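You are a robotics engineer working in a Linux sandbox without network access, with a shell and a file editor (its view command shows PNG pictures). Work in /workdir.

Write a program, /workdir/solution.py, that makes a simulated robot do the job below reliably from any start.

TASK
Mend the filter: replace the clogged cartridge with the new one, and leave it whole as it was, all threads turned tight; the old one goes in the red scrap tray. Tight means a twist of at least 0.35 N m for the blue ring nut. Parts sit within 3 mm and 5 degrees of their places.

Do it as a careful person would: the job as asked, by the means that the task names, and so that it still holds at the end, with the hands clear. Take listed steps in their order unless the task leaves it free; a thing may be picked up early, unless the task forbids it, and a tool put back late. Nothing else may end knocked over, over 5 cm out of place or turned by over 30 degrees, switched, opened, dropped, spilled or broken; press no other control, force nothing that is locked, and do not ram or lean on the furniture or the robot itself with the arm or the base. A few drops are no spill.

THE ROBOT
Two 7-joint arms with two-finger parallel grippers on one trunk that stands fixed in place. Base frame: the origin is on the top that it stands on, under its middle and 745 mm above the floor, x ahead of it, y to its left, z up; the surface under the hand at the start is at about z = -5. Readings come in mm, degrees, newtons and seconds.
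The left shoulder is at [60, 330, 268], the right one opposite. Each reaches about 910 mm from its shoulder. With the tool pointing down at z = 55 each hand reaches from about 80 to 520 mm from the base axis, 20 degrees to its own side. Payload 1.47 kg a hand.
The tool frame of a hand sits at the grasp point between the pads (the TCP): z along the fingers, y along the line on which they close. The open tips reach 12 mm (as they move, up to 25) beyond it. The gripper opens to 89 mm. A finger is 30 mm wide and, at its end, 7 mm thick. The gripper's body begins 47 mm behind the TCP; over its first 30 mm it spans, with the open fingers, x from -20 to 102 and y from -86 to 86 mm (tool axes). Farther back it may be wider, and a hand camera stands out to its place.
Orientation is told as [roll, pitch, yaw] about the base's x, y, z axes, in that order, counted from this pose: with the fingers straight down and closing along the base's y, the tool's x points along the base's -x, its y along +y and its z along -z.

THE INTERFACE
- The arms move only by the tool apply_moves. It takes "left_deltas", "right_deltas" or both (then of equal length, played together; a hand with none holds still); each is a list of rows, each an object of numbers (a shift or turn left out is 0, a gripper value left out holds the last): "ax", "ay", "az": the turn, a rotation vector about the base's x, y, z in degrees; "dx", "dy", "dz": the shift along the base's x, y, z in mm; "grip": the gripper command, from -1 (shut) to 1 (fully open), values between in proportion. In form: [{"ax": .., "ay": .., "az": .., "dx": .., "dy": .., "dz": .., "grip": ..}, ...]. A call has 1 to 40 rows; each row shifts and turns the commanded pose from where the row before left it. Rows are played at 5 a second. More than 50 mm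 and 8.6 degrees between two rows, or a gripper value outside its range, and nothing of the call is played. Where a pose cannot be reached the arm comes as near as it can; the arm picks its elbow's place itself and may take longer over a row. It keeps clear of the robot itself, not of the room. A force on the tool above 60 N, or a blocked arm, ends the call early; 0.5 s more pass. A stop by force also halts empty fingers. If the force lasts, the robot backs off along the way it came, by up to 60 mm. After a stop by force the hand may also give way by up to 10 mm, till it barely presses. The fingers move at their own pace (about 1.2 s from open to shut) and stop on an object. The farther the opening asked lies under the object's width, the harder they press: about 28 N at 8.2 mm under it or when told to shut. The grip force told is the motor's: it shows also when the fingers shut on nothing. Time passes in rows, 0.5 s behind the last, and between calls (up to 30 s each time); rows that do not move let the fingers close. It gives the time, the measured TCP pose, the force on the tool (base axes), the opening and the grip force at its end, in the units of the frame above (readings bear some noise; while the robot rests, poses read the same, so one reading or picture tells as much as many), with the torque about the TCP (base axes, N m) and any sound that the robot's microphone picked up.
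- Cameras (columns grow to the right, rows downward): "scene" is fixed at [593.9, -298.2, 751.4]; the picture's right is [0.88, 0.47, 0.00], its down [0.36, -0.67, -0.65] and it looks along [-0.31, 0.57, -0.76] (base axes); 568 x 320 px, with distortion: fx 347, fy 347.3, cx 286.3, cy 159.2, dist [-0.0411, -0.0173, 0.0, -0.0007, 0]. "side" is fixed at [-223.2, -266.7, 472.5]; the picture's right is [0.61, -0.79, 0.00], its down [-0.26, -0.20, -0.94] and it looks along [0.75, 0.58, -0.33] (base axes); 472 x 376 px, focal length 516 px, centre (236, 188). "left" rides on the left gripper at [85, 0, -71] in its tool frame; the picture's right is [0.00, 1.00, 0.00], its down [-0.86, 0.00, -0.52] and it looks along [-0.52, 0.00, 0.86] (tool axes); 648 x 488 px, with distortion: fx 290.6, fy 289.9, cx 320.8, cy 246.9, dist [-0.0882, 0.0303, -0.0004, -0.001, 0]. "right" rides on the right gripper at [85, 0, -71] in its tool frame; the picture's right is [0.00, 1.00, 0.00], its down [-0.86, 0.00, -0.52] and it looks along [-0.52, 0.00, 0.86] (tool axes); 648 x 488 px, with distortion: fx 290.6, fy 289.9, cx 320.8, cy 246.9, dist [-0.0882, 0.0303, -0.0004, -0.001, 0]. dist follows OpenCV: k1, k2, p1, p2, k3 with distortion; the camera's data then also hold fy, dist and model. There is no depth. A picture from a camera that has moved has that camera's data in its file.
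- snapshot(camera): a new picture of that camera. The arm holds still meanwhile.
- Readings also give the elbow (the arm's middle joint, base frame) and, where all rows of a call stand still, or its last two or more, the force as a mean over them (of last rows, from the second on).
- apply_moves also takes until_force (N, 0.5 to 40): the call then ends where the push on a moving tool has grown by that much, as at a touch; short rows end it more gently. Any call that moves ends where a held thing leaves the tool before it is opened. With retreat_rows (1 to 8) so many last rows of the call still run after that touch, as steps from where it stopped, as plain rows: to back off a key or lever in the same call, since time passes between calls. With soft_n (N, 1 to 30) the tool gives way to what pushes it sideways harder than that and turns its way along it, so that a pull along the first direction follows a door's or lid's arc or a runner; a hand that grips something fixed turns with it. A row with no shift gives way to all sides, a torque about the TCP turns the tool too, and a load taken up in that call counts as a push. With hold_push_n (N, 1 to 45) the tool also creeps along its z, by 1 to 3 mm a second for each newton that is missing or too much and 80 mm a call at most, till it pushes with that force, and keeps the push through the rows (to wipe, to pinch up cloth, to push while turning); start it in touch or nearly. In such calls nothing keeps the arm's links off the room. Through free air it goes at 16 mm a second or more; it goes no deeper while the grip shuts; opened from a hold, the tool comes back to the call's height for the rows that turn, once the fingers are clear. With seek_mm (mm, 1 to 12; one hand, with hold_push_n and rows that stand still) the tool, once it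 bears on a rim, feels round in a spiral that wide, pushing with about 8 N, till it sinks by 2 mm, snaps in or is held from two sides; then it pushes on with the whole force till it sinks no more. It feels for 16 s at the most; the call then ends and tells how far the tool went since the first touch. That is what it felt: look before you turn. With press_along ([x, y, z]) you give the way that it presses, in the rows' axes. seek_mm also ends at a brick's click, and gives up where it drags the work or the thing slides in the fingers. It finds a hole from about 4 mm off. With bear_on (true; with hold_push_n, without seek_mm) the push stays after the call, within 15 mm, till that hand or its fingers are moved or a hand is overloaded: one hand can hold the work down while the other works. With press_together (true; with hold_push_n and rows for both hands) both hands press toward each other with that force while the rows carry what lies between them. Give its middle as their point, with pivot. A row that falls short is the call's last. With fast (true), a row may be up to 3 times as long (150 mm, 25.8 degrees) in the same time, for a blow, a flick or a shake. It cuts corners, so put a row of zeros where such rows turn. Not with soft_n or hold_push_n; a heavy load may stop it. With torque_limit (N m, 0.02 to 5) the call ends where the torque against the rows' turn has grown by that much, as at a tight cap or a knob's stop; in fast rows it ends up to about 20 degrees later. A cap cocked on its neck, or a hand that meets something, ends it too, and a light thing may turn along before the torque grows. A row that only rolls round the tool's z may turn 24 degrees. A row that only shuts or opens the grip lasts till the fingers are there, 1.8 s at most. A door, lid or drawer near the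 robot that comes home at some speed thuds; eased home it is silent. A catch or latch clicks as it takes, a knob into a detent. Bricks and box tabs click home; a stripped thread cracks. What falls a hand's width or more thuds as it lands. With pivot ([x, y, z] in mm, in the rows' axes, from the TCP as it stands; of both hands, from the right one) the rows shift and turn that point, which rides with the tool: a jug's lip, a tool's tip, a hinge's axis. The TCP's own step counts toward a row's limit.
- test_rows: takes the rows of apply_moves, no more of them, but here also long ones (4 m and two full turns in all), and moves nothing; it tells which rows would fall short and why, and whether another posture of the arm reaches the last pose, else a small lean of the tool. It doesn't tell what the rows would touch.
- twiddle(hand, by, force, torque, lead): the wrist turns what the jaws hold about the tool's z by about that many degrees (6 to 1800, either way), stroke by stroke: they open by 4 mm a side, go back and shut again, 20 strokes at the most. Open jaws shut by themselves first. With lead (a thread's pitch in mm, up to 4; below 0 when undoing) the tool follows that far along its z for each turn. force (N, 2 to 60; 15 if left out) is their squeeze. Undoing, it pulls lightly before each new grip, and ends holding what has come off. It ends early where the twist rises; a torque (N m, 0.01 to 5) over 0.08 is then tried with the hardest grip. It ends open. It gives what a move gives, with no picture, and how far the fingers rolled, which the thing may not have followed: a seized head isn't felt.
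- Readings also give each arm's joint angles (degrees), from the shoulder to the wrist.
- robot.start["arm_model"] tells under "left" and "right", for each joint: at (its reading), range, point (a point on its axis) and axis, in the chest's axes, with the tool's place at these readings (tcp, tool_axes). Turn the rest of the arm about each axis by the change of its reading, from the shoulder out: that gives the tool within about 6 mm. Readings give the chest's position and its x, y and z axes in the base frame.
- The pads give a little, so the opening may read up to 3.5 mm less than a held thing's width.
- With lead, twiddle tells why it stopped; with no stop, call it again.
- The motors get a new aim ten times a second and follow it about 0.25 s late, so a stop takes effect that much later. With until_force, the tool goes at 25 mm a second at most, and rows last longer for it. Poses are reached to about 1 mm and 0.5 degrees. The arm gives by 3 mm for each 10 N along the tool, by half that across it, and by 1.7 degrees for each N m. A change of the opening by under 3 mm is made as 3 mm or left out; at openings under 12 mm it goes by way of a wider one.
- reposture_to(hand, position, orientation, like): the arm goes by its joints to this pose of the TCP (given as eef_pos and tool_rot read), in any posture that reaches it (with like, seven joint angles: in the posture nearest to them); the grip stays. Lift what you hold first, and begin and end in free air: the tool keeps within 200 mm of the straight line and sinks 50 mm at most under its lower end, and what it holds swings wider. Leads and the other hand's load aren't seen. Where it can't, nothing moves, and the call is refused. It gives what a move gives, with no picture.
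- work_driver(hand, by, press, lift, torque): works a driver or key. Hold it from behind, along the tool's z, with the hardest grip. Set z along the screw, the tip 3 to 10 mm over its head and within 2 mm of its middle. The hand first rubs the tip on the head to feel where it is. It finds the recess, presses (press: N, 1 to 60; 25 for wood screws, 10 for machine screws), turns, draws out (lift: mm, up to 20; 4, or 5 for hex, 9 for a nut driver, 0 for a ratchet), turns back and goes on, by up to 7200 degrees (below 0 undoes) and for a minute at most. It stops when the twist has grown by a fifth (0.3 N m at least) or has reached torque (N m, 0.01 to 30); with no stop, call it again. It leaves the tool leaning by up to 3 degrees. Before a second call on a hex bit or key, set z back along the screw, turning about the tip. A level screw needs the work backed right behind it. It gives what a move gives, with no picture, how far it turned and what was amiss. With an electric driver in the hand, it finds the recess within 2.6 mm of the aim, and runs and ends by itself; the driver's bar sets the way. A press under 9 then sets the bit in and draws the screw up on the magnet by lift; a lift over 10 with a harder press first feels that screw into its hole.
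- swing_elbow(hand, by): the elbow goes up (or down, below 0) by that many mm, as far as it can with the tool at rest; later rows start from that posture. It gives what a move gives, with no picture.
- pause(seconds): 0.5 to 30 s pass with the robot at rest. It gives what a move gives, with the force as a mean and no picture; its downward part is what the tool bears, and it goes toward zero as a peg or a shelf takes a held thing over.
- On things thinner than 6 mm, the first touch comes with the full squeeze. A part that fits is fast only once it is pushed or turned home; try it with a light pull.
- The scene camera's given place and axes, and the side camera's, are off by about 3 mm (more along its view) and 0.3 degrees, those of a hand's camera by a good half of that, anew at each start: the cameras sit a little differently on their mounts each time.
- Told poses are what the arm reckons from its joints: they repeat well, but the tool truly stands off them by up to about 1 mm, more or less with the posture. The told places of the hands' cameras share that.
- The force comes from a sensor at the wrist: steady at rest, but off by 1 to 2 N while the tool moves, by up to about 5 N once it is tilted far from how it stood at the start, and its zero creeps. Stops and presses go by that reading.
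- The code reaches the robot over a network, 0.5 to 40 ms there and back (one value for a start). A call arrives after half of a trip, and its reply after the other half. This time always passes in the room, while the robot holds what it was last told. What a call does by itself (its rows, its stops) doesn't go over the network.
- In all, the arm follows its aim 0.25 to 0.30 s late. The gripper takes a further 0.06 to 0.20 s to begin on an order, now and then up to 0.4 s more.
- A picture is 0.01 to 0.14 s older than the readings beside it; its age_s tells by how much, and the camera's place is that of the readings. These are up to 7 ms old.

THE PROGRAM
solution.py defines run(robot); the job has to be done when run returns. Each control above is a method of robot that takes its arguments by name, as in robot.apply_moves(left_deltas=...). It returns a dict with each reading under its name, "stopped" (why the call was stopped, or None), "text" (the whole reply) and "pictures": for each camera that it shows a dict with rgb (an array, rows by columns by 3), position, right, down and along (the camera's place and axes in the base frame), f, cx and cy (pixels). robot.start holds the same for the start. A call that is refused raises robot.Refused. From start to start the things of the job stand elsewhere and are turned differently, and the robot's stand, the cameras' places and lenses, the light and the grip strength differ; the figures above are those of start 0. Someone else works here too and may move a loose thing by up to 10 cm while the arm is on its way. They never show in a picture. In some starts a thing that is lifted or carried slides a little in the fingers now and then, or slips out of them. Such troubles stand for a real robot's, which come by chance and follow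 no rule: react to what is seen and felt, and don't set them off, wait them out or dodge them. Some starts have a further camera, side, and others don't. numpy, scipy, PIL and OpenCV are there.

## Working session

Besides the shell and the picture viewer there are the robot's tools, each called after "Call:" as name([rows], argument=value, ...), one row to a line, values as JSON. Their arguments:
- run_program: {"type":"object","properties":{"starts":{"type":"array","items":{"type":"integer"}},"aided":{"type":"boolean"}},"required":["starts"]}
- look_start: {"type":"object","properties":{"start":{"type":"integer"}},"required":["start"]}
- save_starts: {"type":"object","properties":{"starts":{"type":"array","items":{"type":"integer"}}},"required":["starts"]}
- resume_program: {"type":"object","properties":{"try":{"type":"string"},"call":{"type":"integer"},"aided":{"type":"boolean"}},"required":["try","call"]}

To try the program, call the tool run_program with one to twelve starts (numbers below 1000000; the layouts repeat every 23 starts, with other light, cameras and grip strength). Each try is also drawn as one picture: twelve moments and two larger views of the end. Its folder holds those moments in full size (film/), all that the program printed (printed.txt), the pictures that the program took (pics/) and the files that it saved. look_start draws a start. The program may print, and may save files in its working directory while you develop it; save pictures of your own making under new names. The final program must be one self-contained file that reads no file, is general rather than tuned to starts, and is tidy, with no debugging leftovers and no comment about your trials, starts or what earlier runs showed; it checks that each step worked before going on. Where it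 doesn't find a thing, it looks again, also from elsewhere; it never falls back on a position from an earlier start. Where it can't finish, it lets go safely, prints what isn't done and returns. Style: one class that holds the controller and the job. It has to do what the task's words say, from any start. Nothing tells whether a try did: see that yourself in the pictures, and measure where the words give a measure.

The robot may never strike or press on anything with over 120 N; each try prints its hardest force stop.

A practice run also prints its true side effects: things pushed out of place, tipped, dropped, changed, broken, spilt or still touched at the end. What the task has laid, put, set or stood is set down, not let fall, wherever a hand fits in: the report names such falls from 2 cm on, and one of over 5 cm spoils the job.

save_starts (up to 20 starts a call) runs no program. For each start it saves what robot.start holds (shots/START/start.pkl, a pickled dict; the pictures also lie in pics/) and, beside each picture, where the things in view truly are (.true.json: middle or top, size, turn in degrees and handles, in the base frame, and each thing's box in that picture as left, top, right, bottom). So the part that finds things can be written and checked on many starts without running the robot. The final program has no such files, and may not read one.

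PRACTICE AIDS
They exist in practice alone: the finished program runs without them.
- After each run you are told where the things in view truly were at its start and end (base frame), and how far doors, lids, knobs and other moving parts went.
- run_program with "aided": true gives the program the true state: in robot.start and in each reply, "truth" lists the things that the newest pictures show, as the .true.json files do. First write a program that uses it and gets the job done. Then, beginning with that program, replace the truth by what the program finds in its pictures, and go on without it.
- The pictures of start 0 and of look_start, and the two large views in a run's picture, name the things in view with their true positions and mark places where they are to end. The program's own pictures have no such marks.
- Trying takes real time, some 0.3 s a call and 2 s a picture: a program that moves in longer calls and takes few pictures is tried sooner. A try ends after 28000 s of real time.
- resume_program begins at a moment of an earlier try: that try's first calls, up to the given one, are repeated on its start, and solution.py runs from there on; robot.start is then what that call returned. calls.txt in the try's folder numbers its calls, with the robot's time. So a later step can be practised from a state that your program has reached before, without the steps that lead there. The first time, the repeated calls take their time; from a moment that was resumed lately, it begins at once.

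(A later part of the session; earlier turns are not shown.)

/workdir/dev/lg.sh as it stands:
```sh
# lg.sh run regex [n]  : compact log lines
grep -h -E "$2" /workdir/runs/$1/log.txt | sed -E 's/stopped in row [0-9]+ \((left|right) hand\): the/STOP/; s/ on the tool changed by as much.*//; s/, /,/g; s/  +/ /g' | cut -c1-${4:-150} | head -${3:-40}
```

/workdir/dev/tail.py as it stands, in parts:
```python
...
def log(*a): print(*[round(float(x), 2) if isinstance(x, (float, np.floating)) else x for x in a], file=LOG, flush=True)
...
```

Call:
run_program(starts=[24,26,27,28,29,33], aided=true)

```text
start 24: the program ran to its end; ended at 566 s after 279 calls; force stops 0; side effects: none; picture: runs/020_start24/film.png
truly, at the start (base frame, mm): new cartridge middle [176.0, 113.0, 61.0], turned -121.0 degrees; white filter dome middle [342.0, 208.0, 144.0], turned -141.0 degrees; blue ring nut middle [342.0, 208.0, 125.0], turned -141.0 degrees; clogged cartridge middle [342.0, 208.0, 93.0], turned -141.0 degrees; filter scrap top [454.0, 408.0, 3.0], turned -135.0 degrees; limescale filter leaflet middle [456.0, 50.0, 132.0], turned -140.0 degrees; red scrap tray middle [454.0, 408.0, 14.0], turned -135.0 degrees; limescale filter middle [342.0, 208.0, 61.0], turned -141.0 degrees; yellow t-shirt middle [199.0, -156.0, 35.0], its own corners (two of the hem, then the upper outer ends) [[152.0, -90.0, 1.0], [214.0, -138.0, 1.0], [133.0, -230.0, 0.0], [218.0, -63.0, 2.0]], the middle of its top edge [216.0, -260.0, 1.0], 17% lying open
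truly, at the end (base frame, mm): new cartridge middle [176.0, 113.0, 61.0], turned -121.0 degrees; black seal disc middle [440.0, 187.0, 22.0], turned 127.0 degrees; white filter dome middle [305.0, 348.0, 16.0], turned -173.0 degrees; blue ring nut middle [164.0, 338.0, 10.0], turned 28.0 degrees; clogged cartridge middle [409.0, 163.0, 20.0], turned 119.0 degrees; filter scrap top [454.0, 408.0, 3.0], turned -135.0 degrees; limescale filter leaflet middle [456.0, 49.0, 132.0], turned -140.0 degrees; limescale filter middle [342.0, 209.0, 61.0], turned -141.0 degrees; spares tray middle [176.0, 113.0, 8.0], turned -121.0 degrees; red scrap tray middle [454.0, 408.0, 14.0], turned -135.0 degrees
Not done: the new cartridge is not seated; the seal disc is not seated; the dome is not seated; the

start 26: the program ran to its end; ended at 1135 s after 543 calls; force stops 0; side effects: none; picture: runs/020_start26/film.png
truly, at the start (base frame, mm): new cartridge middle [284.0, -40.0, 55.0], turned -115.0 degrees; white filter dome middle [394.0, 85.0, 130.0], turned -124.0 degrees; blue ring nut middle [394.0, 85.0, 113.0], turned -124.0 degrees; clogged cartridge middle [394.0, 85.0, 83.0], turned -124.0 degrees; filter scrap top [428.0, 287.0, 2.0], turned -120.0 degrees; red scrap tray middle [428.0, 287.0, 13.0], turned -120.0 degrees; limescale filter leaflet middle [582.0, 28.0, 130.0], turned -124.0 degrees; limescale filter middle [394.0, 85.0, 55.0], turned -124.0 degrees; spares tray middle [284.0, -40.0, 6.0], turned -115.0 degrees; yellow t-shirt middle [365.0, -305.0, 33.0], its own corners (two of the hem, then the upper outer ends) [[301.0, -256.0, -1.0], [374.0, -283.0, -1.0], [324.0, -396.0, -1.0], [356.0, -211.0, 1.0]], the middle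 of its top edge [412.0, -400.0, -1.0], 17% lying open
truly, at the end (base frame, mm): new cartridge middle [284.0, -40.0, 55.0], turned -115.0 degrees; black seal disc middle [216.0, 91.0, 19.0], turned 132.0 degrees; white filter dome middle [179.0, 85.0, 13.0], turned -78.0 degrees; blue ring nut middle [220.0, 150.0, 8.0], turned 147.0 degrees; clogged cartridge middle [244.0, 114.0, 17.0], turned 130.0 degrees; filter scrap top [430.0, 288.0, 2.0], turned -119.0 degrees; limescale filter middle [394.0, 85.0, 55.0], turned -124.0 degrees; spares tray middle [284.0, -40.0, 6.0], turned -115.0 degrees; red scrap tray middle [430.0, 288.0, 13.0], turned -119.0 degrees; limescale filter leaflet middle [582.0, 28.0, 130.0], turned -124.0 degrees; yellow t-shirt middle [365.0, -305.0, 33.0], its own corners (two of the hem, then the upper outer ends) [[301.0, -256.0, -1.0], [374.0, -283.0, -1.0], [324.0, -396.0, -1.0], [356.0, -211.0, 1.0]], the middle of its top edge [412.0, -400.0, -1.0], 17% lying open
Not done: the new cartridge is not seated; the seal disc is not seated; the dome is not seated; the

start 27: the program ran to its end; ended at 595 s after 336 calls; force stops 0; side effects: none; picture: runs/020_start27/film.png
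truly, at the start (base frame, mm): new cartridge middle [273.0, -59.0, 57.0], turned -129.0 degrees; white filter dome middle [380.0, 67.0, 134.0], turned -122.0 degrees; blue ring nut middle [380.0, 67.0, 117.0], turned -122.0 degrees; clogged cartridge middle [380.0, 67.0, 86.0], turned -122.0 degrees; filter scrap top [482.0, 252.0, 3.0], turned -119.0 degrees; limescale filter leaflet middle [562.0, 9.0, 131.0], turned -123.0 degrees; limescale filter middle [380.0, 67.0, 57.0], turned -122.0 degrees; red scrap tray middle [482.0, 252.0, 15.0], turned -119.0 degrees; spares tray middle [273.0, -59.0, 7.0], turned -129.0 degrees; yellow t-shirt middle [365.0, -324.0, 34.0], its own corners (two of the hem, then the upper outer ends) [[299.0, -278.0, 0.0], [373.0, -302.0, 0.0], [327.0, -416.0, 0.0], [352.0, -230.0, 2.0]], the middle of its top edge [415.0, -417.0, 0.0], 17% lying open
truly, at the end (base frame, mm): new cartridge middle [273.0, -59.0, 57.0], turned -129.0 degrees; black seal disc middle [244.0, 495.0, 20.0], turned -158.0 degrees; white filter dome middle [241.0, 87.0, 15.0], turned 74.0 degrees; blue ring nut middle [224.0, 176.0, 9.0], turned 0.0 degrees; clogged cartridge middle [259.0, 462.0, 18.0], turned -164.0 degrees; filter scrap top [482.0, 252.0, 3.0], turned -119.0 degrees; red scrap tray middle [482.0, 252.0, 15.0], turned -119.0 degrees; yellow t-shirt middle [365.0, -324.0, 34.0], its own corners (two of the hem, then the upper outer ends) [[299.0, -278.0, 0.0], [373.0, -302.0, 0.0], [327.0, -416.0, 0.0], [352.0, -230.0, 2.0]], the middle of its top edge [415.0, -417.0, 0.0], 17% lying open
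Not done: the new cartridge is not seated; the seal disc is not seated; the dome is not seated; the

start 28: the program ran to its end; ended at 389 s after 270 calls; force stops 0; side effects: none; picture: runs/020_start28/film.png
truly, at the start (base frame, mm): new cartridge middle [436.0, -186.0, 50.0], turned -98.0 degrees; white filter dome middle [428.0, 11.0, 127.0], turned -93.0 degrees; blue ring nut middle [428.0, 11.0, 109.0], turned -93.0 degrees; clogged cartridge middle [428.0, 11.0, 79.0], turned -93.0 degrees; filter scrap top [367.0, 201.0, -4.0], turned -79.0 degrees; spares tray middle [436.0, -186.0, 0.0], turned -98.0 degrees; red scrap tray middle [367.0, 201.0, 6.0], turned -79.0 degrees; yellow t-shirt middle [603.0, -339.0, 28.0], its own corners (two of the hem, then the upper outer ends) [[523.0, -330.0, -6.0], [600.0, -316.0, -6.0], [615.0, -438.0, -7.0], [547.0, -263.0, -5.0]], the middle of its top edge [692.0, -396.0, -6.0], 17% lying open; limescale filter leaflet middle [625.0, -13.0, 125.0], turned -94.0 degrees; limescale filter middle [428.0, 11.0, 50.0], turned -93.0 degrees
truly, at the end (base frame, mm): new cartridge middle [436.0, -186.0, 50.0], turned -98.0 degrees; black seal disc middle [207.0, -86.0, 14.0], turned 106.0 degrees; white filter dome middle [290.0, 54.0, 8.0], turned -70.0 degrees; blue ring nut middle [288.0, -29.0, 3.0], turned 73.0 degrees; clogged cartridge middle [172.0, -95.0, 12.0], turned 108.0 degrees; filter scrap top [367.0, 201.0, -4.0], turned -79.0 degrees; limescale filter middle [428.0, 11.0, 50.0], turned -93.0 degrees; spares tray middle [436.0, -186.0, 0.0], turned -98.0 degrees
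Not done: the new cartridge is not seated; the seal disc is not seated; the dome is not seated; the

start 29: the program ran to its end; ended at 1395 s after 914 calls; force stops 0; side effects: none; picture: runs/020_start29/film.png
truly, at the start (base frame, mm): new cartridge middle [416.0, 35.0, 57.0], turned -77.0 degrees; white filter dome middle [422.0, 214.0, 136.0], turned -89.0 degrees; blue ring nut middle [422.0, 214.0, 118.0], turned -89.0 degrees; clogged cartridge middle [422.0, 214.0, 87.0], turned -89.0 degrees; filter scrap top [361.0, 412.0, 2.0], turned -98.0 degrees; spares tray middle [416.0, 35.0, 6.0], turned -77.0 degrees; limescale filter leaflet middle [600.0, 259.0, 131.0], turned -89.0 degrees; limescale filter middle [422.0, 214.0, 57.0], turned -89.0 degrees; yellow t-shirt middle [624.0, -121.0, 33.0], its own corners (two of the hem, then the upper outer ends) [[544.0, -118.0, 0.0], [619.0, -98.0, -1.0], [643.0, -219.0, -1.0], [562.0, -49.0, 1.0]], the middle of its top edge [717.0, -171.0, 0.0], 17% lying open; red scrap tray middle [361.0, 412.0, 14.0], turned -98.0 degrees
truly, at the end (base frame, mm): new cartridge middle [414.0, 212.0, 87.0], turned -47.0 degrees; white filter dome middle [415.0, 213.0, 136.0], turned -149.0 degrees; blue ring nut middle [414.0, 212.0, 118.0], turned 175.0 degrees; clogged cartridge middle [359.0, 414.0, 57.0], turned -63.0 degrees; filter scrap top [361.0, 412.0, 2.0], turned -98.0 degrees; red scrap tray middle [361.0, 412.0, 14.0], turned -98.0 degrees; limescale filter middle [414.0, 212.0, 57.0], turned -84.0 degrees; limescale filter leaflet middle [600.0, 259.0, 131.0], turned -89.0 degrees; teal beach shorts middle [595.0, 639.0, 32.0], its own corners (two of the hem, then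 the upper outer ends) [[550.0, 649.0, -1.0], [562.0, 519.0, -1.0], [666.0, 523.0, 4.0], [688.0, 672.0, 0.0]], the middle of its top edge [618.0, 564.0, -1.0], 18% lying open
The filter is mended.

start 33: the program ran to its end; ended at 539 s after 311 calls; force stops 0; side effects: none; picture: runs/020_start33/film.png
truly, at the start (base frame, mm): new cartridge middle [408.0, -2.0, 55.0], turned -91.0 degrees; white filter dome middle [450.0, 151.0, 132.0], turned -97.0 degrees; blue ring nut middle [450.0, 151.0, 114.0], turned -97.0 degrees; clogged cartridge middle [450.0, 151.0, 84.0], turned -97.0 degrees; filter scrap top [420.0, 351.0, 2.0], turned -112.0 degrees; red scrap tray middle [420.0, 351.0, 13.0], turned -112.0 degrees; limescale filter middle [450.0, 151.0, 55.0], turned -97.0 degrees; spares tray middle [408.0, -2.0, 6.0], turned -91.0 degrees; limescale filter leaflet middle [621.0, 152.0, 131.0], turned -97.0 degrees
truly, at the end (base frame, mm): new cartridge middle [408.0, -2.0, 55.0], turned -91.0 degrees; black seal disc middle [264.0, 67.0, 19.0], turned -65.0 degrees; white filter dome middle [247.0, 164.0, 14.0], turned 82.0 degrees; blue ring nut middle [317.0, 215.0, 8.0], turned 87.0 degrees; clogged cartridge middle [231.0, 53.0, 17.0], turned -64.0 degrees; filter scrap top [422.0, 358.0, 2.0], turned -114.0 degrees; spares tray middle [408.0, -2.0, 6.0], turned -91.0 degrees; limescale filter middle [450.0, 151.0, 55.0], turned -97.0 degrees
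Not done: the new cartridge is not seated; the seal disc is not seated; the dome is not seated; the
```

```bash
cd /workdir && for k in 24 26 27 28 33; do echo "--- $k"; bash dev/lg.sh 020_start$k 'INJECT|PRINT|recovered|make_out' 100 150 | sed -E 's/array//g; s/clogged cartridge/old/g; s/seal disc/seal/g; s/PRINT Setback: the//' | uniq | head -9; done
```

```text
--- 24
 *  ring nut slipped out of the fingers
 make_out ('ring nut',) (0.0,([343.,302., 77.]),([ 0.73,-0.67, 0.15])) (0.0,([342.,303., 76.]),([-0.7 , 0.7 , 0.12])) (0.0,([
 make_out ('ring nut',) (0.73,([165.,338., 10.]),([0.,0.,1.])) (0.43,([166.,338., 19.]),([-0.41, 0.05,-0.91])) (0.4,([166.,33
 * recovered ('ring nut',) [164.88 337.87 9.53] [0. 0. 1.] true [164,338,-1,21,28,0]
 * INJECT ('seal','old')
 *  seal slipped out of the fingers
 make_out ('seal','old') (0.2,([404.,159., 28.]),([ 0.78, 0.56,-0.28])) (0.15,([402.,156., 39.]),([ 0.69, 0.54,
 make_out ('seal','old') (0.29,([403.,158., 18.]),([ 0.79, 0.6 ,-0.1 ])) (0.26,([402.,159., 19.]),([ 0.81, 0.58
 * recovered ('seal','old') [402.74 158.13 18.01] [ 0.79 0.6 -0.1 ] true [409,163,-5,44,119,88]
--- 26
 * INJECT ('ring nut',)
 *  ring nut slipped out of the fingers
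 make_out ('ring nut',) (0.49,([309.,134., 8.]),([ 0.01,-0.01,-1. ])) (0.38,([310.,134., 5.]),([0.11,0.22,0.97])) (0.29,([308
 make_out ('ring nut',) (0.5,([309.,134., 8.]),([ 0.02,-0.01,-1. ])) (0.33,([308.,135., 5.]),([0.38,0.24,0.89])) (0.3,([309.,
 * recovered ('ring nut',) [309.37 134.27 7.79] [ 0.02 -0.01 -1. ] true [394,85,103,123,-124,0]
 make_out ('ring nut',) (0.5,([218.,185., 7.]),([ 0.,-0.,-1.])) (0.38,([217.,185., 9.]),([ 0.21,-0.15, 0.97])) (0.33,([218.,1
 * recovered ('ring nut',) [218.19 185.16 6.98] [ 0. -0. -1.] true [217,186,-2,18,93,180]
 make_out ('ring nut',) (0.51,([214.,163., 22.]),([ 0.29, 0.96,-0.01])) (0.51,([214.,163., 22.]),([ 0.29, 0.96,-0. ])) (0.44,
 * recovered ('ring nut',) [214.04 162.67 22.27] [ 0.29 0.96 -0.01] true [213,163,-14,60,163,90]
--- 27
 * INJECT ('ring nut',)
 *  ring nut slipped out of the fingers
 make_out ('ring nut',) (0.24,([377., 70., 18.]),([-0.12,-0.21, 0.97])) (0.23,([381., 75., 34.]),([-0.15,-0.33, 0.93])) (0.15,arra
 make_out ('ring nut',) (0.52,([275.,120., 9.]),([-0.,-0.,-1.])) (0.44,([274.,120., 11.]),([ 0.18,-0.19, 0.97])) (0.31,([275.
 * recovered ('ring nut',) [274.84 119.76 8.88] [-0. -0. -1.] true [380,67,106,127,-122,0]
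 make_out ('ring nut',) (0.52,([219.,177., 26.]),([ 0.25, 0.97,-0. ])) (0.51,([219.,177., 25.]),([0.24,0.97,0. ])) (0.46,([21
 * recovered ('ring nut',) [219.08 176.72 25.54] [ 0.25 0.97 -0. ] true [218,176,-8,59,-14,90]
 * INJECT ('seal','old')
 *  seal slipped out of the fingers
--- 28
 * INJECT ('seal','old')
 *  seal slipped out of the fingers
 make_out ('seal','old') (0.0,([342.,140., 17.]),([-0.99,-0.16,-0.06])) (0.0,([342.,141., 14.]),([-0.98,-0.17,-
 make_out ('seal','old') (0.27,([146., 4., 12.]),([-0.86, 0.5 , 0.08])) (0.27,([146., 4., 12.]),([-0.87, 0.49, 
 * recovered ('seal','old') [145.85 3.76 11.8 ] [-0.86 0.5 0.08] true [137,9,-15,39,-114,87]
 * re is no room on the table
 * PRINT Not done: the new cartridge is not seated; the seal is not seated; the dome is not seated; the ring nut is not seated; the ring nut is n
--- 33
 * INJECT ('dome',)
 *  dome slipped out of the fingers
 make_out ('dome',) (0.32,([312., 87., -1.]),([ 0.21,-0.01, 0.98])) (0.28,([315., 87., 35.]),([ 0.03, 0.02,-1. ])) (0.23,([31
 make_out ('dome',) (0.56,([316., 69., 21.]),([ 0.03, 0.97,-0.26])) (0.21,([313., 81., -2.]),([0.2 ,0.24,0.95])) (0.18,([314.
 * recovered ('dome',) [315.95 68.56 20.94] [ 0.03 0.97 -0.26] true [316,83,-13,46,-151,102]
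 make_out ('dome',) (0.7,([247.,164., 1.]),([0.,0.,1.])) (0.7,([247.,164., 1.]),([0.,0.,1.])) (0.25,([236.,153., 23.]),(
 * recovered ('dome',) [246.81 164.02 0.61] [0. 0. 1.] true [247,164,-2,29,82,0]
 * INJECT ('seal','old')
 *  seal slipped out of the fingers
```

```bash
cd /workdir && cat > dev/ev.sh <<'E'
# ev.sh RUN [regex] [n] [skip]: compact events
grep -h -E "${2:-INJECT|PRINT|recovered|EXC|Error}" /workdir/runs/$1/log.txt | sed -E "s/array//g; s/clogged cartridge/old/g; s/new cartridge/new/g; s/seal disc/seal/g; s/ring nut/nut/g; s/PRINT Setback:/!/; s/Not done.*/ND/; s/[(),'*]//g; s/([0-9]{2,})\.[0-9]*/\1/g; s/  +/ /g; s/\[ /[/g; s/ out of the fingers//" | uniq -c | sed -E 's/^ +1 //; s/^ +//' | tail -n +${4:-1} | head -${3:-40} | cut -c1-130
E
for k in 24 26 27 29 33; do echo "--- $k"; bash dev/ev.sh 020_start$k '' 22 4; done
```

```text
--- 24
! the seal slipped
recovered seal old [402 158 18] [0.79 0.6 -0.1 ] true [409 163 -5 44 119 88]
13  ! something is in the way of the left hand
PRINT ND
--- 26
recovered nut [218 185 6.98] [0. -0. -1.] true [217 186 -2 18 93 180]
recovered nut [214 162 22] [0.29 0.96 -0.01] true [213 163 -14 60 163 90]
! the nut slipped
recovered nut [227 176 8.02] [0. -0.01 -1. ] true [213 163 -14 60 163 90]
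! the nut slipped
recovered nut [219 209 7.65] [-0. -0. -1.] true [216 170 151 223 97 125]
recovered nut [209 167 23] [0.29 0.96 -0.01] true [209 169 -13 61 163 90]
INJECT dome
! the dome slipped
recovered dome [208 332 24] [-0.42 -0.84 -0.35] true [201 320 -13 45 159 102]
recovered dome [189 85 18] [0.88 0.45 -0.17] true [200 92 -12 44 -60 102]
recovered dome [187 85 0.25] [0. 0. 1.] true [187 87 -2 29 -77 0]
INJECT seal old
! the seal slipped
recovered seal old [240 136 15] [-0.94 -0.34 0.07] true [232 134 -6 41 111 87]
10  ! something is in the way of the left hand
PRINT ND
--- 27
recovered nut [219 176 25] [0.25 0.97 -0. ] true [218 176 -8 59 -14 90]
INJECT seal old
! the seal slipped
recovered seal old [284 339 18] [-0.58 0.82 0.02] true [279 346 -5 41 -152 88]
13  ! there is no room on the table
PRINT ND
--- 29
recovered seal [184 128 13] [0.09 -0.03 -1. ] true [185 128 -2 16 -126 180]
! the seal slipped
recovered seal [177 230 -0.83] [0. 0. 1.] true [177 230 -2 16 -68 0]
! the left arm was stopped in row 3 left hand: the held thing left the tool; the commanded pose is now the measured one
PRINT The filter is mended.
--- 33
recovered dome [246 164 0.61] [0. 0. 1.] true [247 164 -2 29 82 0]
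INJECT seal old
! the seal slipped
recovered seal old [368 235 16] [0.08 1. 0.03] true [369 245 -9 43 -3 88]
5  ! something is in the way of the left hand
8  ! there is no room on the table
PRINT ND
```

```bash
cd /workdir && cat > dev/af.sh <<'E'
# af.sh RUN regex nth before after [width]: lines round the nth match
f=/workdir/runs/$1/log.txt; n=$(grep -n -E "$2" $f | sed -n ${3}p | cut -d: -f1)
sed -n "$((n-$4)),$((n+$5))p" $f | sed -E 's/stopped in row [0-9]+ \((left|right) hand\): the/STOP/; s/ on the tool changed by as much.*//; s/, /,/g; s/  +/ /g; s/ l t[0-9]+//; s/([0-9])\.[0-9]([],])/\1\2/g; s/^(#[0-9]+) [^ ]*\/([^ \/]+\/[^ \/]+) /\1 \2 /; s/j357/j/; s/clogged cartridge/old/g; s/seal disc/seal/g' | cut -c1-${6:-125}
E
for k in 24 26 33; do echo "-- $k"; bash dev/af.sh 020_start$k 'in the way' 1 5 0; done; echo; bash dev/af.sh 020_start27 'no room' 1 24 0
```

```text
-- 24
#143 views_of/travel [411,169,243] [0,-0,65] F [-0,0,-0] T 0.0 gap 88.9 j 4 1 -91
 measure 0.27 [433.72 181.92 14.51] [ 0.79 0.61 -0.06] moved [-0.54 -0.27 0.45]
#146 grasp/travel [401,156,196] [0,-0,37] F [-0,0,-0] T -0.01 gap 54.0 j 2 0 -116
#147 take/grasp [401,156,196] [0,-0,37] F [-0,0,-0] T -0.01 gap 54.0 j 2 0 -116
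#148 grasp/ease [403,156,86] [0,-0,37] F [0,-1,0] T 0.0 gap 53.6 j 3 -1 -115 STOP force
 * PRINT Setback: something is in the way of the left hand
-- 26
#439 views_of/travel [205,124,183] [0,-0,35] F [0,0,-0] T 0.0 gap 88.4 j -37 -31 -61
 measure 0.45 [206.44 123.48 17.46] [-0.94 -0.34 0.07] moved [-0.11 -0.1 -0.7 ]
#442 grasp/travel [234,134,183] [0,-0,-160] F [0,0,-0] T 0.01 gap 51.1 j -9 -6 73
#443 take/grasp [234,134,183] [0,17,-160] F [0,0,-0] T -0.01 gap 51.1 j 6 -15 87
#444 grasp/ease [237,133,44] [0,17,-160] F [0,0,-0] T -0.01 gap 51.1 j 16 -32 105 STOP force
 * PRINT Setback: something is in the way of the left hand
-- 33
#172 views_of/travel [373,272,184] [0,-0,79] F [0,-0,-0] T 0.01 gap 88.9 j 43 28 -114
 measure 0.36 [371.5 272.29 17.57] [0.08 1. 0.02] moved [-0.19 -0.3 0.11]
#175 grasp/travel [370,239,184] [0,-0,85] F [0,-0,0] T 0.0 gap 50.8 j 47 30 -104
#176 take/grasp [370,240,184] [0,17,85] F [-0,-0,-0] T 0.01 gap 50.8 j 36 39 -117
#177 grasp/ease [368,240,42] [0,17,85] F [-0,0,1] T -0.02 gap 51.1 j 45 44 -123 STOP force
 * PRINT Setback: something is in the way of the left hand

#209 views_of/roll [263,368,184] [-0,0,101] F [-0,-0,0] T -0.01 gap 88.9 j -0 -0 -90
#210 views_of/travel [263,368,184] [-0,0,101] F [-0,0,-0] T -0.01 gap 88.9 j -0 0 -90
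 measure 0.38 [263.37 369.96 18.99] [-0.58 0.81 0. ] moved [ 0.1 0.19 -0.39]
#213 grasp/travel [278,347,184] [-0,-0,125] F [-0,0,0] T -0.02 gap 52.1 j 8 7 -66
#214 take/grasp [278,348,184] [-0,47,125] F [-1,0,-1] T 0.16 gap 52.1 j -36 17 -100
#215 grasp/ease [278,350,33] [-0,47,125] F [-1,0,-0] T 0.18 gap 52.1 j -79 33 -138
#216 grasp/ease [277,349,28] [-0,47,125] F [-1,0,-1] T 0.16 gap 52.1 j -82 34 -140
#217 grasp/grip [277,349,28] [-0,47,125] F [-1,0,-0] T 0.14 gap 33.8 j -82 34 -140
#218 take/lift [277,349,49] [-0,48,125] F [-1,0,-1] T 0.18 gap 33.8 j -69 29 -133
== load ('seal','old') mounted [] astray []
#219 travel/lift [277,349,228] [-0,48,125] F [-1,0,-1] T 0.14 gap 33.8 j -28 24 -99
#220 park/travel [278,348,228] [-0,-0,125] F [0,-0,-0] T -0.01 gap 33.8 j 13 11 -71
#221 park/travel [153,127,227] [-0,0,24] F [-0,-0,-0] T 0.0 gap 33.8 j 27 24 -116
 true black seal [180,140,223,270,45,42]
 true old [159,130,163,273,45,40]
#223 park/travel [223,477,227] [-0,0,132] F [-0,0,-0] T -0.01 gap 33.8 j -4 -4 -86
 true black seal [204,499,223,270,152,42]
 true old [220,482,163,273,152,40]
#225 park/travel [247,453,228] [-0,0,123] F [0,-0,-0] T -0.01 gap 33.8 j -2 -2 -88
 true black seal [232,478,223,271,144,42]
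 true old [245,458,163,273,144,40]
#227 park/travel [264,423,227] [-0,0,114] F [0,-0,-0] T -0.01 gap 33.8 j 1 0 -90
 true black seal [252,450,222,270,135,42]
 true old [262,429,163,273,135,40]
 * PRINT Setback: there is no room on the table
```

```bash
cd /workdir && bash dev/af.sh 020_start26 'nut slipped' 2 8 0; bash dev/af.sh 020_start26 'nut slipped' 3 7 0; echo; bash dev/ev.sh 020_start29 '' 4;  bash dev/af.sh 020_start29 'seal disc slipped' 2 7 0;  bash dev/af.sh 020_start29 'left arm was' 1 5 0; grep -E "nut_twist|regrip_nut/roll" runs/020_start29/log.txt | awk '/roll/{printf "| "} /nut_twist/{n++; if(n%2==0) for(i=1;i<=NF;i++) if($i=="T") printf "%s@%d ", $(i+1), $7} END{print ""}'
```

```text
#161 grasp/ease [217,174,35] [-0,54,73] F [0,0,-0] T 0.01 gap 68.5 j -111 -23 -109
#162 grasp/ease [217,173,31] [-0,54,73] F [0,0,-0] T 0.02 gap 68.5 j -112 -23 -109
#163 grasp/grip [217,173,31] [-0,54,73] F [0,0,-0] T 0.02 gap 50.0 j -112 -23 -109
#164 take/lift [218,174,52] [-0,54,73] F [0,0,-0] T -0.01 gap 50.0 j -104 -22 -107
== load ('ring nut',) mounted [('dome',0.0),('seal',0.0),('clog',0.0)] astray []
#165 travel/lift [217,173,203] [-0,54,73] F [0,0,-0] T 0.0 gap 50.0 j -62 -7 -82
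#166 park/travel [217,173,203] [-0,-0,72] F [0,0,-0] T -0.01 gap 50.0 j -14 -12 -50
#167 park/travel [213,163,202] [-0,-0,43] F [0,0,-0] T 0.01 gap 31.1 j -20 -17 -72 heard: thud STOP held thing left the tool;
 * PRINT Setback: the ring nut slipped out of the fingers
#186 park/travel [236,185,207] [-0,-0,47] F [0,0,-0] T 0.0 gap 51.1 j -20 -17 -76
#187 park/travel [212,166,206] [0,0,43] F [0,0,-0] T 0.0 gap 51.1 j -17 -14 -75
 true blue ring nut [216,170,151,223,97,125]
 * hold [0. 0. 0.] [ 0.82 -0. -0.57]
#191 set_down/travel [207,150,206] [0,0,73] F [0,0,-0] T 0.01 gap 51.1 j -9 -7 -49
#192 park/set_down [207,150,207] [-0,-34,73] F [0,0,-0] T 0.01 gap 51.1 j 9 -17 -33
#193 set_down/ease [208,151,75] [-0,-35,73] F [0,0,-0] T 0.04 gap 40.3 j 10 -22 -22 STOP held thing left the tool; the comman
 * PRINT Setback: the ring nut slipped out of the fingers

INJECT seal
! the seal slipped
recovered seal [263 104 -1.09] [0.02 0.1 -1. ] true [263 104 -2 16 -95 0]
recovered seal [184 128 13] [0.09 -0.03 -1. ] true [185 128 -2 16 -126 180]
#218 grasp/ease [185,115,22] [-0,55,-88] F [0,0,4] T 0.24 gap 60.8 j 124 17 143
#219 grasp/grip [185,113,24] [0,55,-88] F [2,-1,8] T 0.3 gap 43.2 j 124 17 143
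#220 take/lift [184,115,41] [0,55,-88] F [1,-0,-0] T 0.24 gap 43.2 j 121 16 143
== load ('seal',) mounted [] astray []
#221 travel/lift [184,115,205] [0,55,-88] F [1,-0,-1] T 0.22 gap 43.2 j 97 -1 148
#222 park/travel [184,114,205] [0,-0,-88] F [-0,0,-0] T 0.01 gap 43.2 j 33 27 125
#223 park/travel [192,150,204] [-0,0,89] F [-0,0,-0] T 0.01 gap 21.2 j -9 -8 -29 heard: thud STOP held thing left the tool; t
 * PRINT Setback: the seal slipped out of the fingers
#864 pull_tight/nut_twist [421,243,104] [1,-2,-79] F [1,1,29] T 0.2 gap 44.3 j -9 1 113
#865 pull_tight/bear_down [423,245,104] [1,-2,-83] F [3,7,28] T 0.3 gap 42.5 j -10 1 108
#866 pull_tight/nut_twist [423,245,104] [1,-2,-83] F [3,7,28] T 0.3 gap 42.5 j -10 1 108
#867 pull_tight/nut_twist [423,245,104] [1,-2,-83] F [4,7,27] T 0.3 gap 42.5 j -10 1 108
#868 pull_tight/bear_down [414,249,87] [-0,-2,-85] F [7,9,8] T 0.02 gap 0.0 j -10 2 104 STOP held thing left the tool; the co
 * PRINT Setback: the left arm was STOP held thing left the tool; the commanded pose is now the measured one
| | | | | | | | | | | 0.35@134 0.03@134 0.48@134 0.29@134 0.64@134 0.41@133 0.52@133 0.37@132 0.44@131 0.4@130 0.33@128 0.25@125 0.3@121 0.22@116 0.15@112 0.09@108 0.13@105 0.15@105 0.15@105 0.17@105 0.18@105 | 0.29@133 0.24@132 0.29@132 0.25@130 0.07@130 -0.06@128 -0.13@127 0.17@126 0.4@125 0.46@123 0.38@121 0.47@119 0.33@116 0.3@113 0.3@111 0.21@107 0.15@105 0.22@105 0.25@105 0.21@105 0.22@105 0.21@105 | 0.2@133 0.49@132 0.45@132 0.22@131 0.12@130 0.15@129 0.04@128 -0.14@126 -0.15@125 0.74@123 0.51@121 0.52@120 0.42@118 0.35@116 0.28@112 0.19@109 0.18@105 0.21@105 0.23@105 0.29@105 0.29@105 0.23@105 | 0.4@132 0.28@132 0.39@131 0.37@130 0.19@129 -0.04@128 0.02@127 0.05@126 0.78@124 0.42@122 0.54@121 0.51@120 0.34@118 0.28@116 0.27@114 0.2@111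 0.21@107 0.21@105 0.26@105 0.35@105 0.32@105 0.29@105 | 0.01@131 0.49@131 0.37@130 0.47@130 0.39@128 0.53@127 0.35@125 0.32@125 0.46@123 0.24@120 0.08@117 0.09@113 0.12@111 0.38@108 0.33@105 0.31@104 0.3@105 0.37@104 0.36@104 0.38@105 0.14@104 0.48@104 | 0.12@124 0.39@124 0.38@123 0.44@122 0.57@122 0.35@120 0.1@118 0.22@116 0.13@115 0.31@113 0.3@111 0.07@105 0.17@104 0.2@104 0.3@104 | 0.5@132 0.93@132 
```

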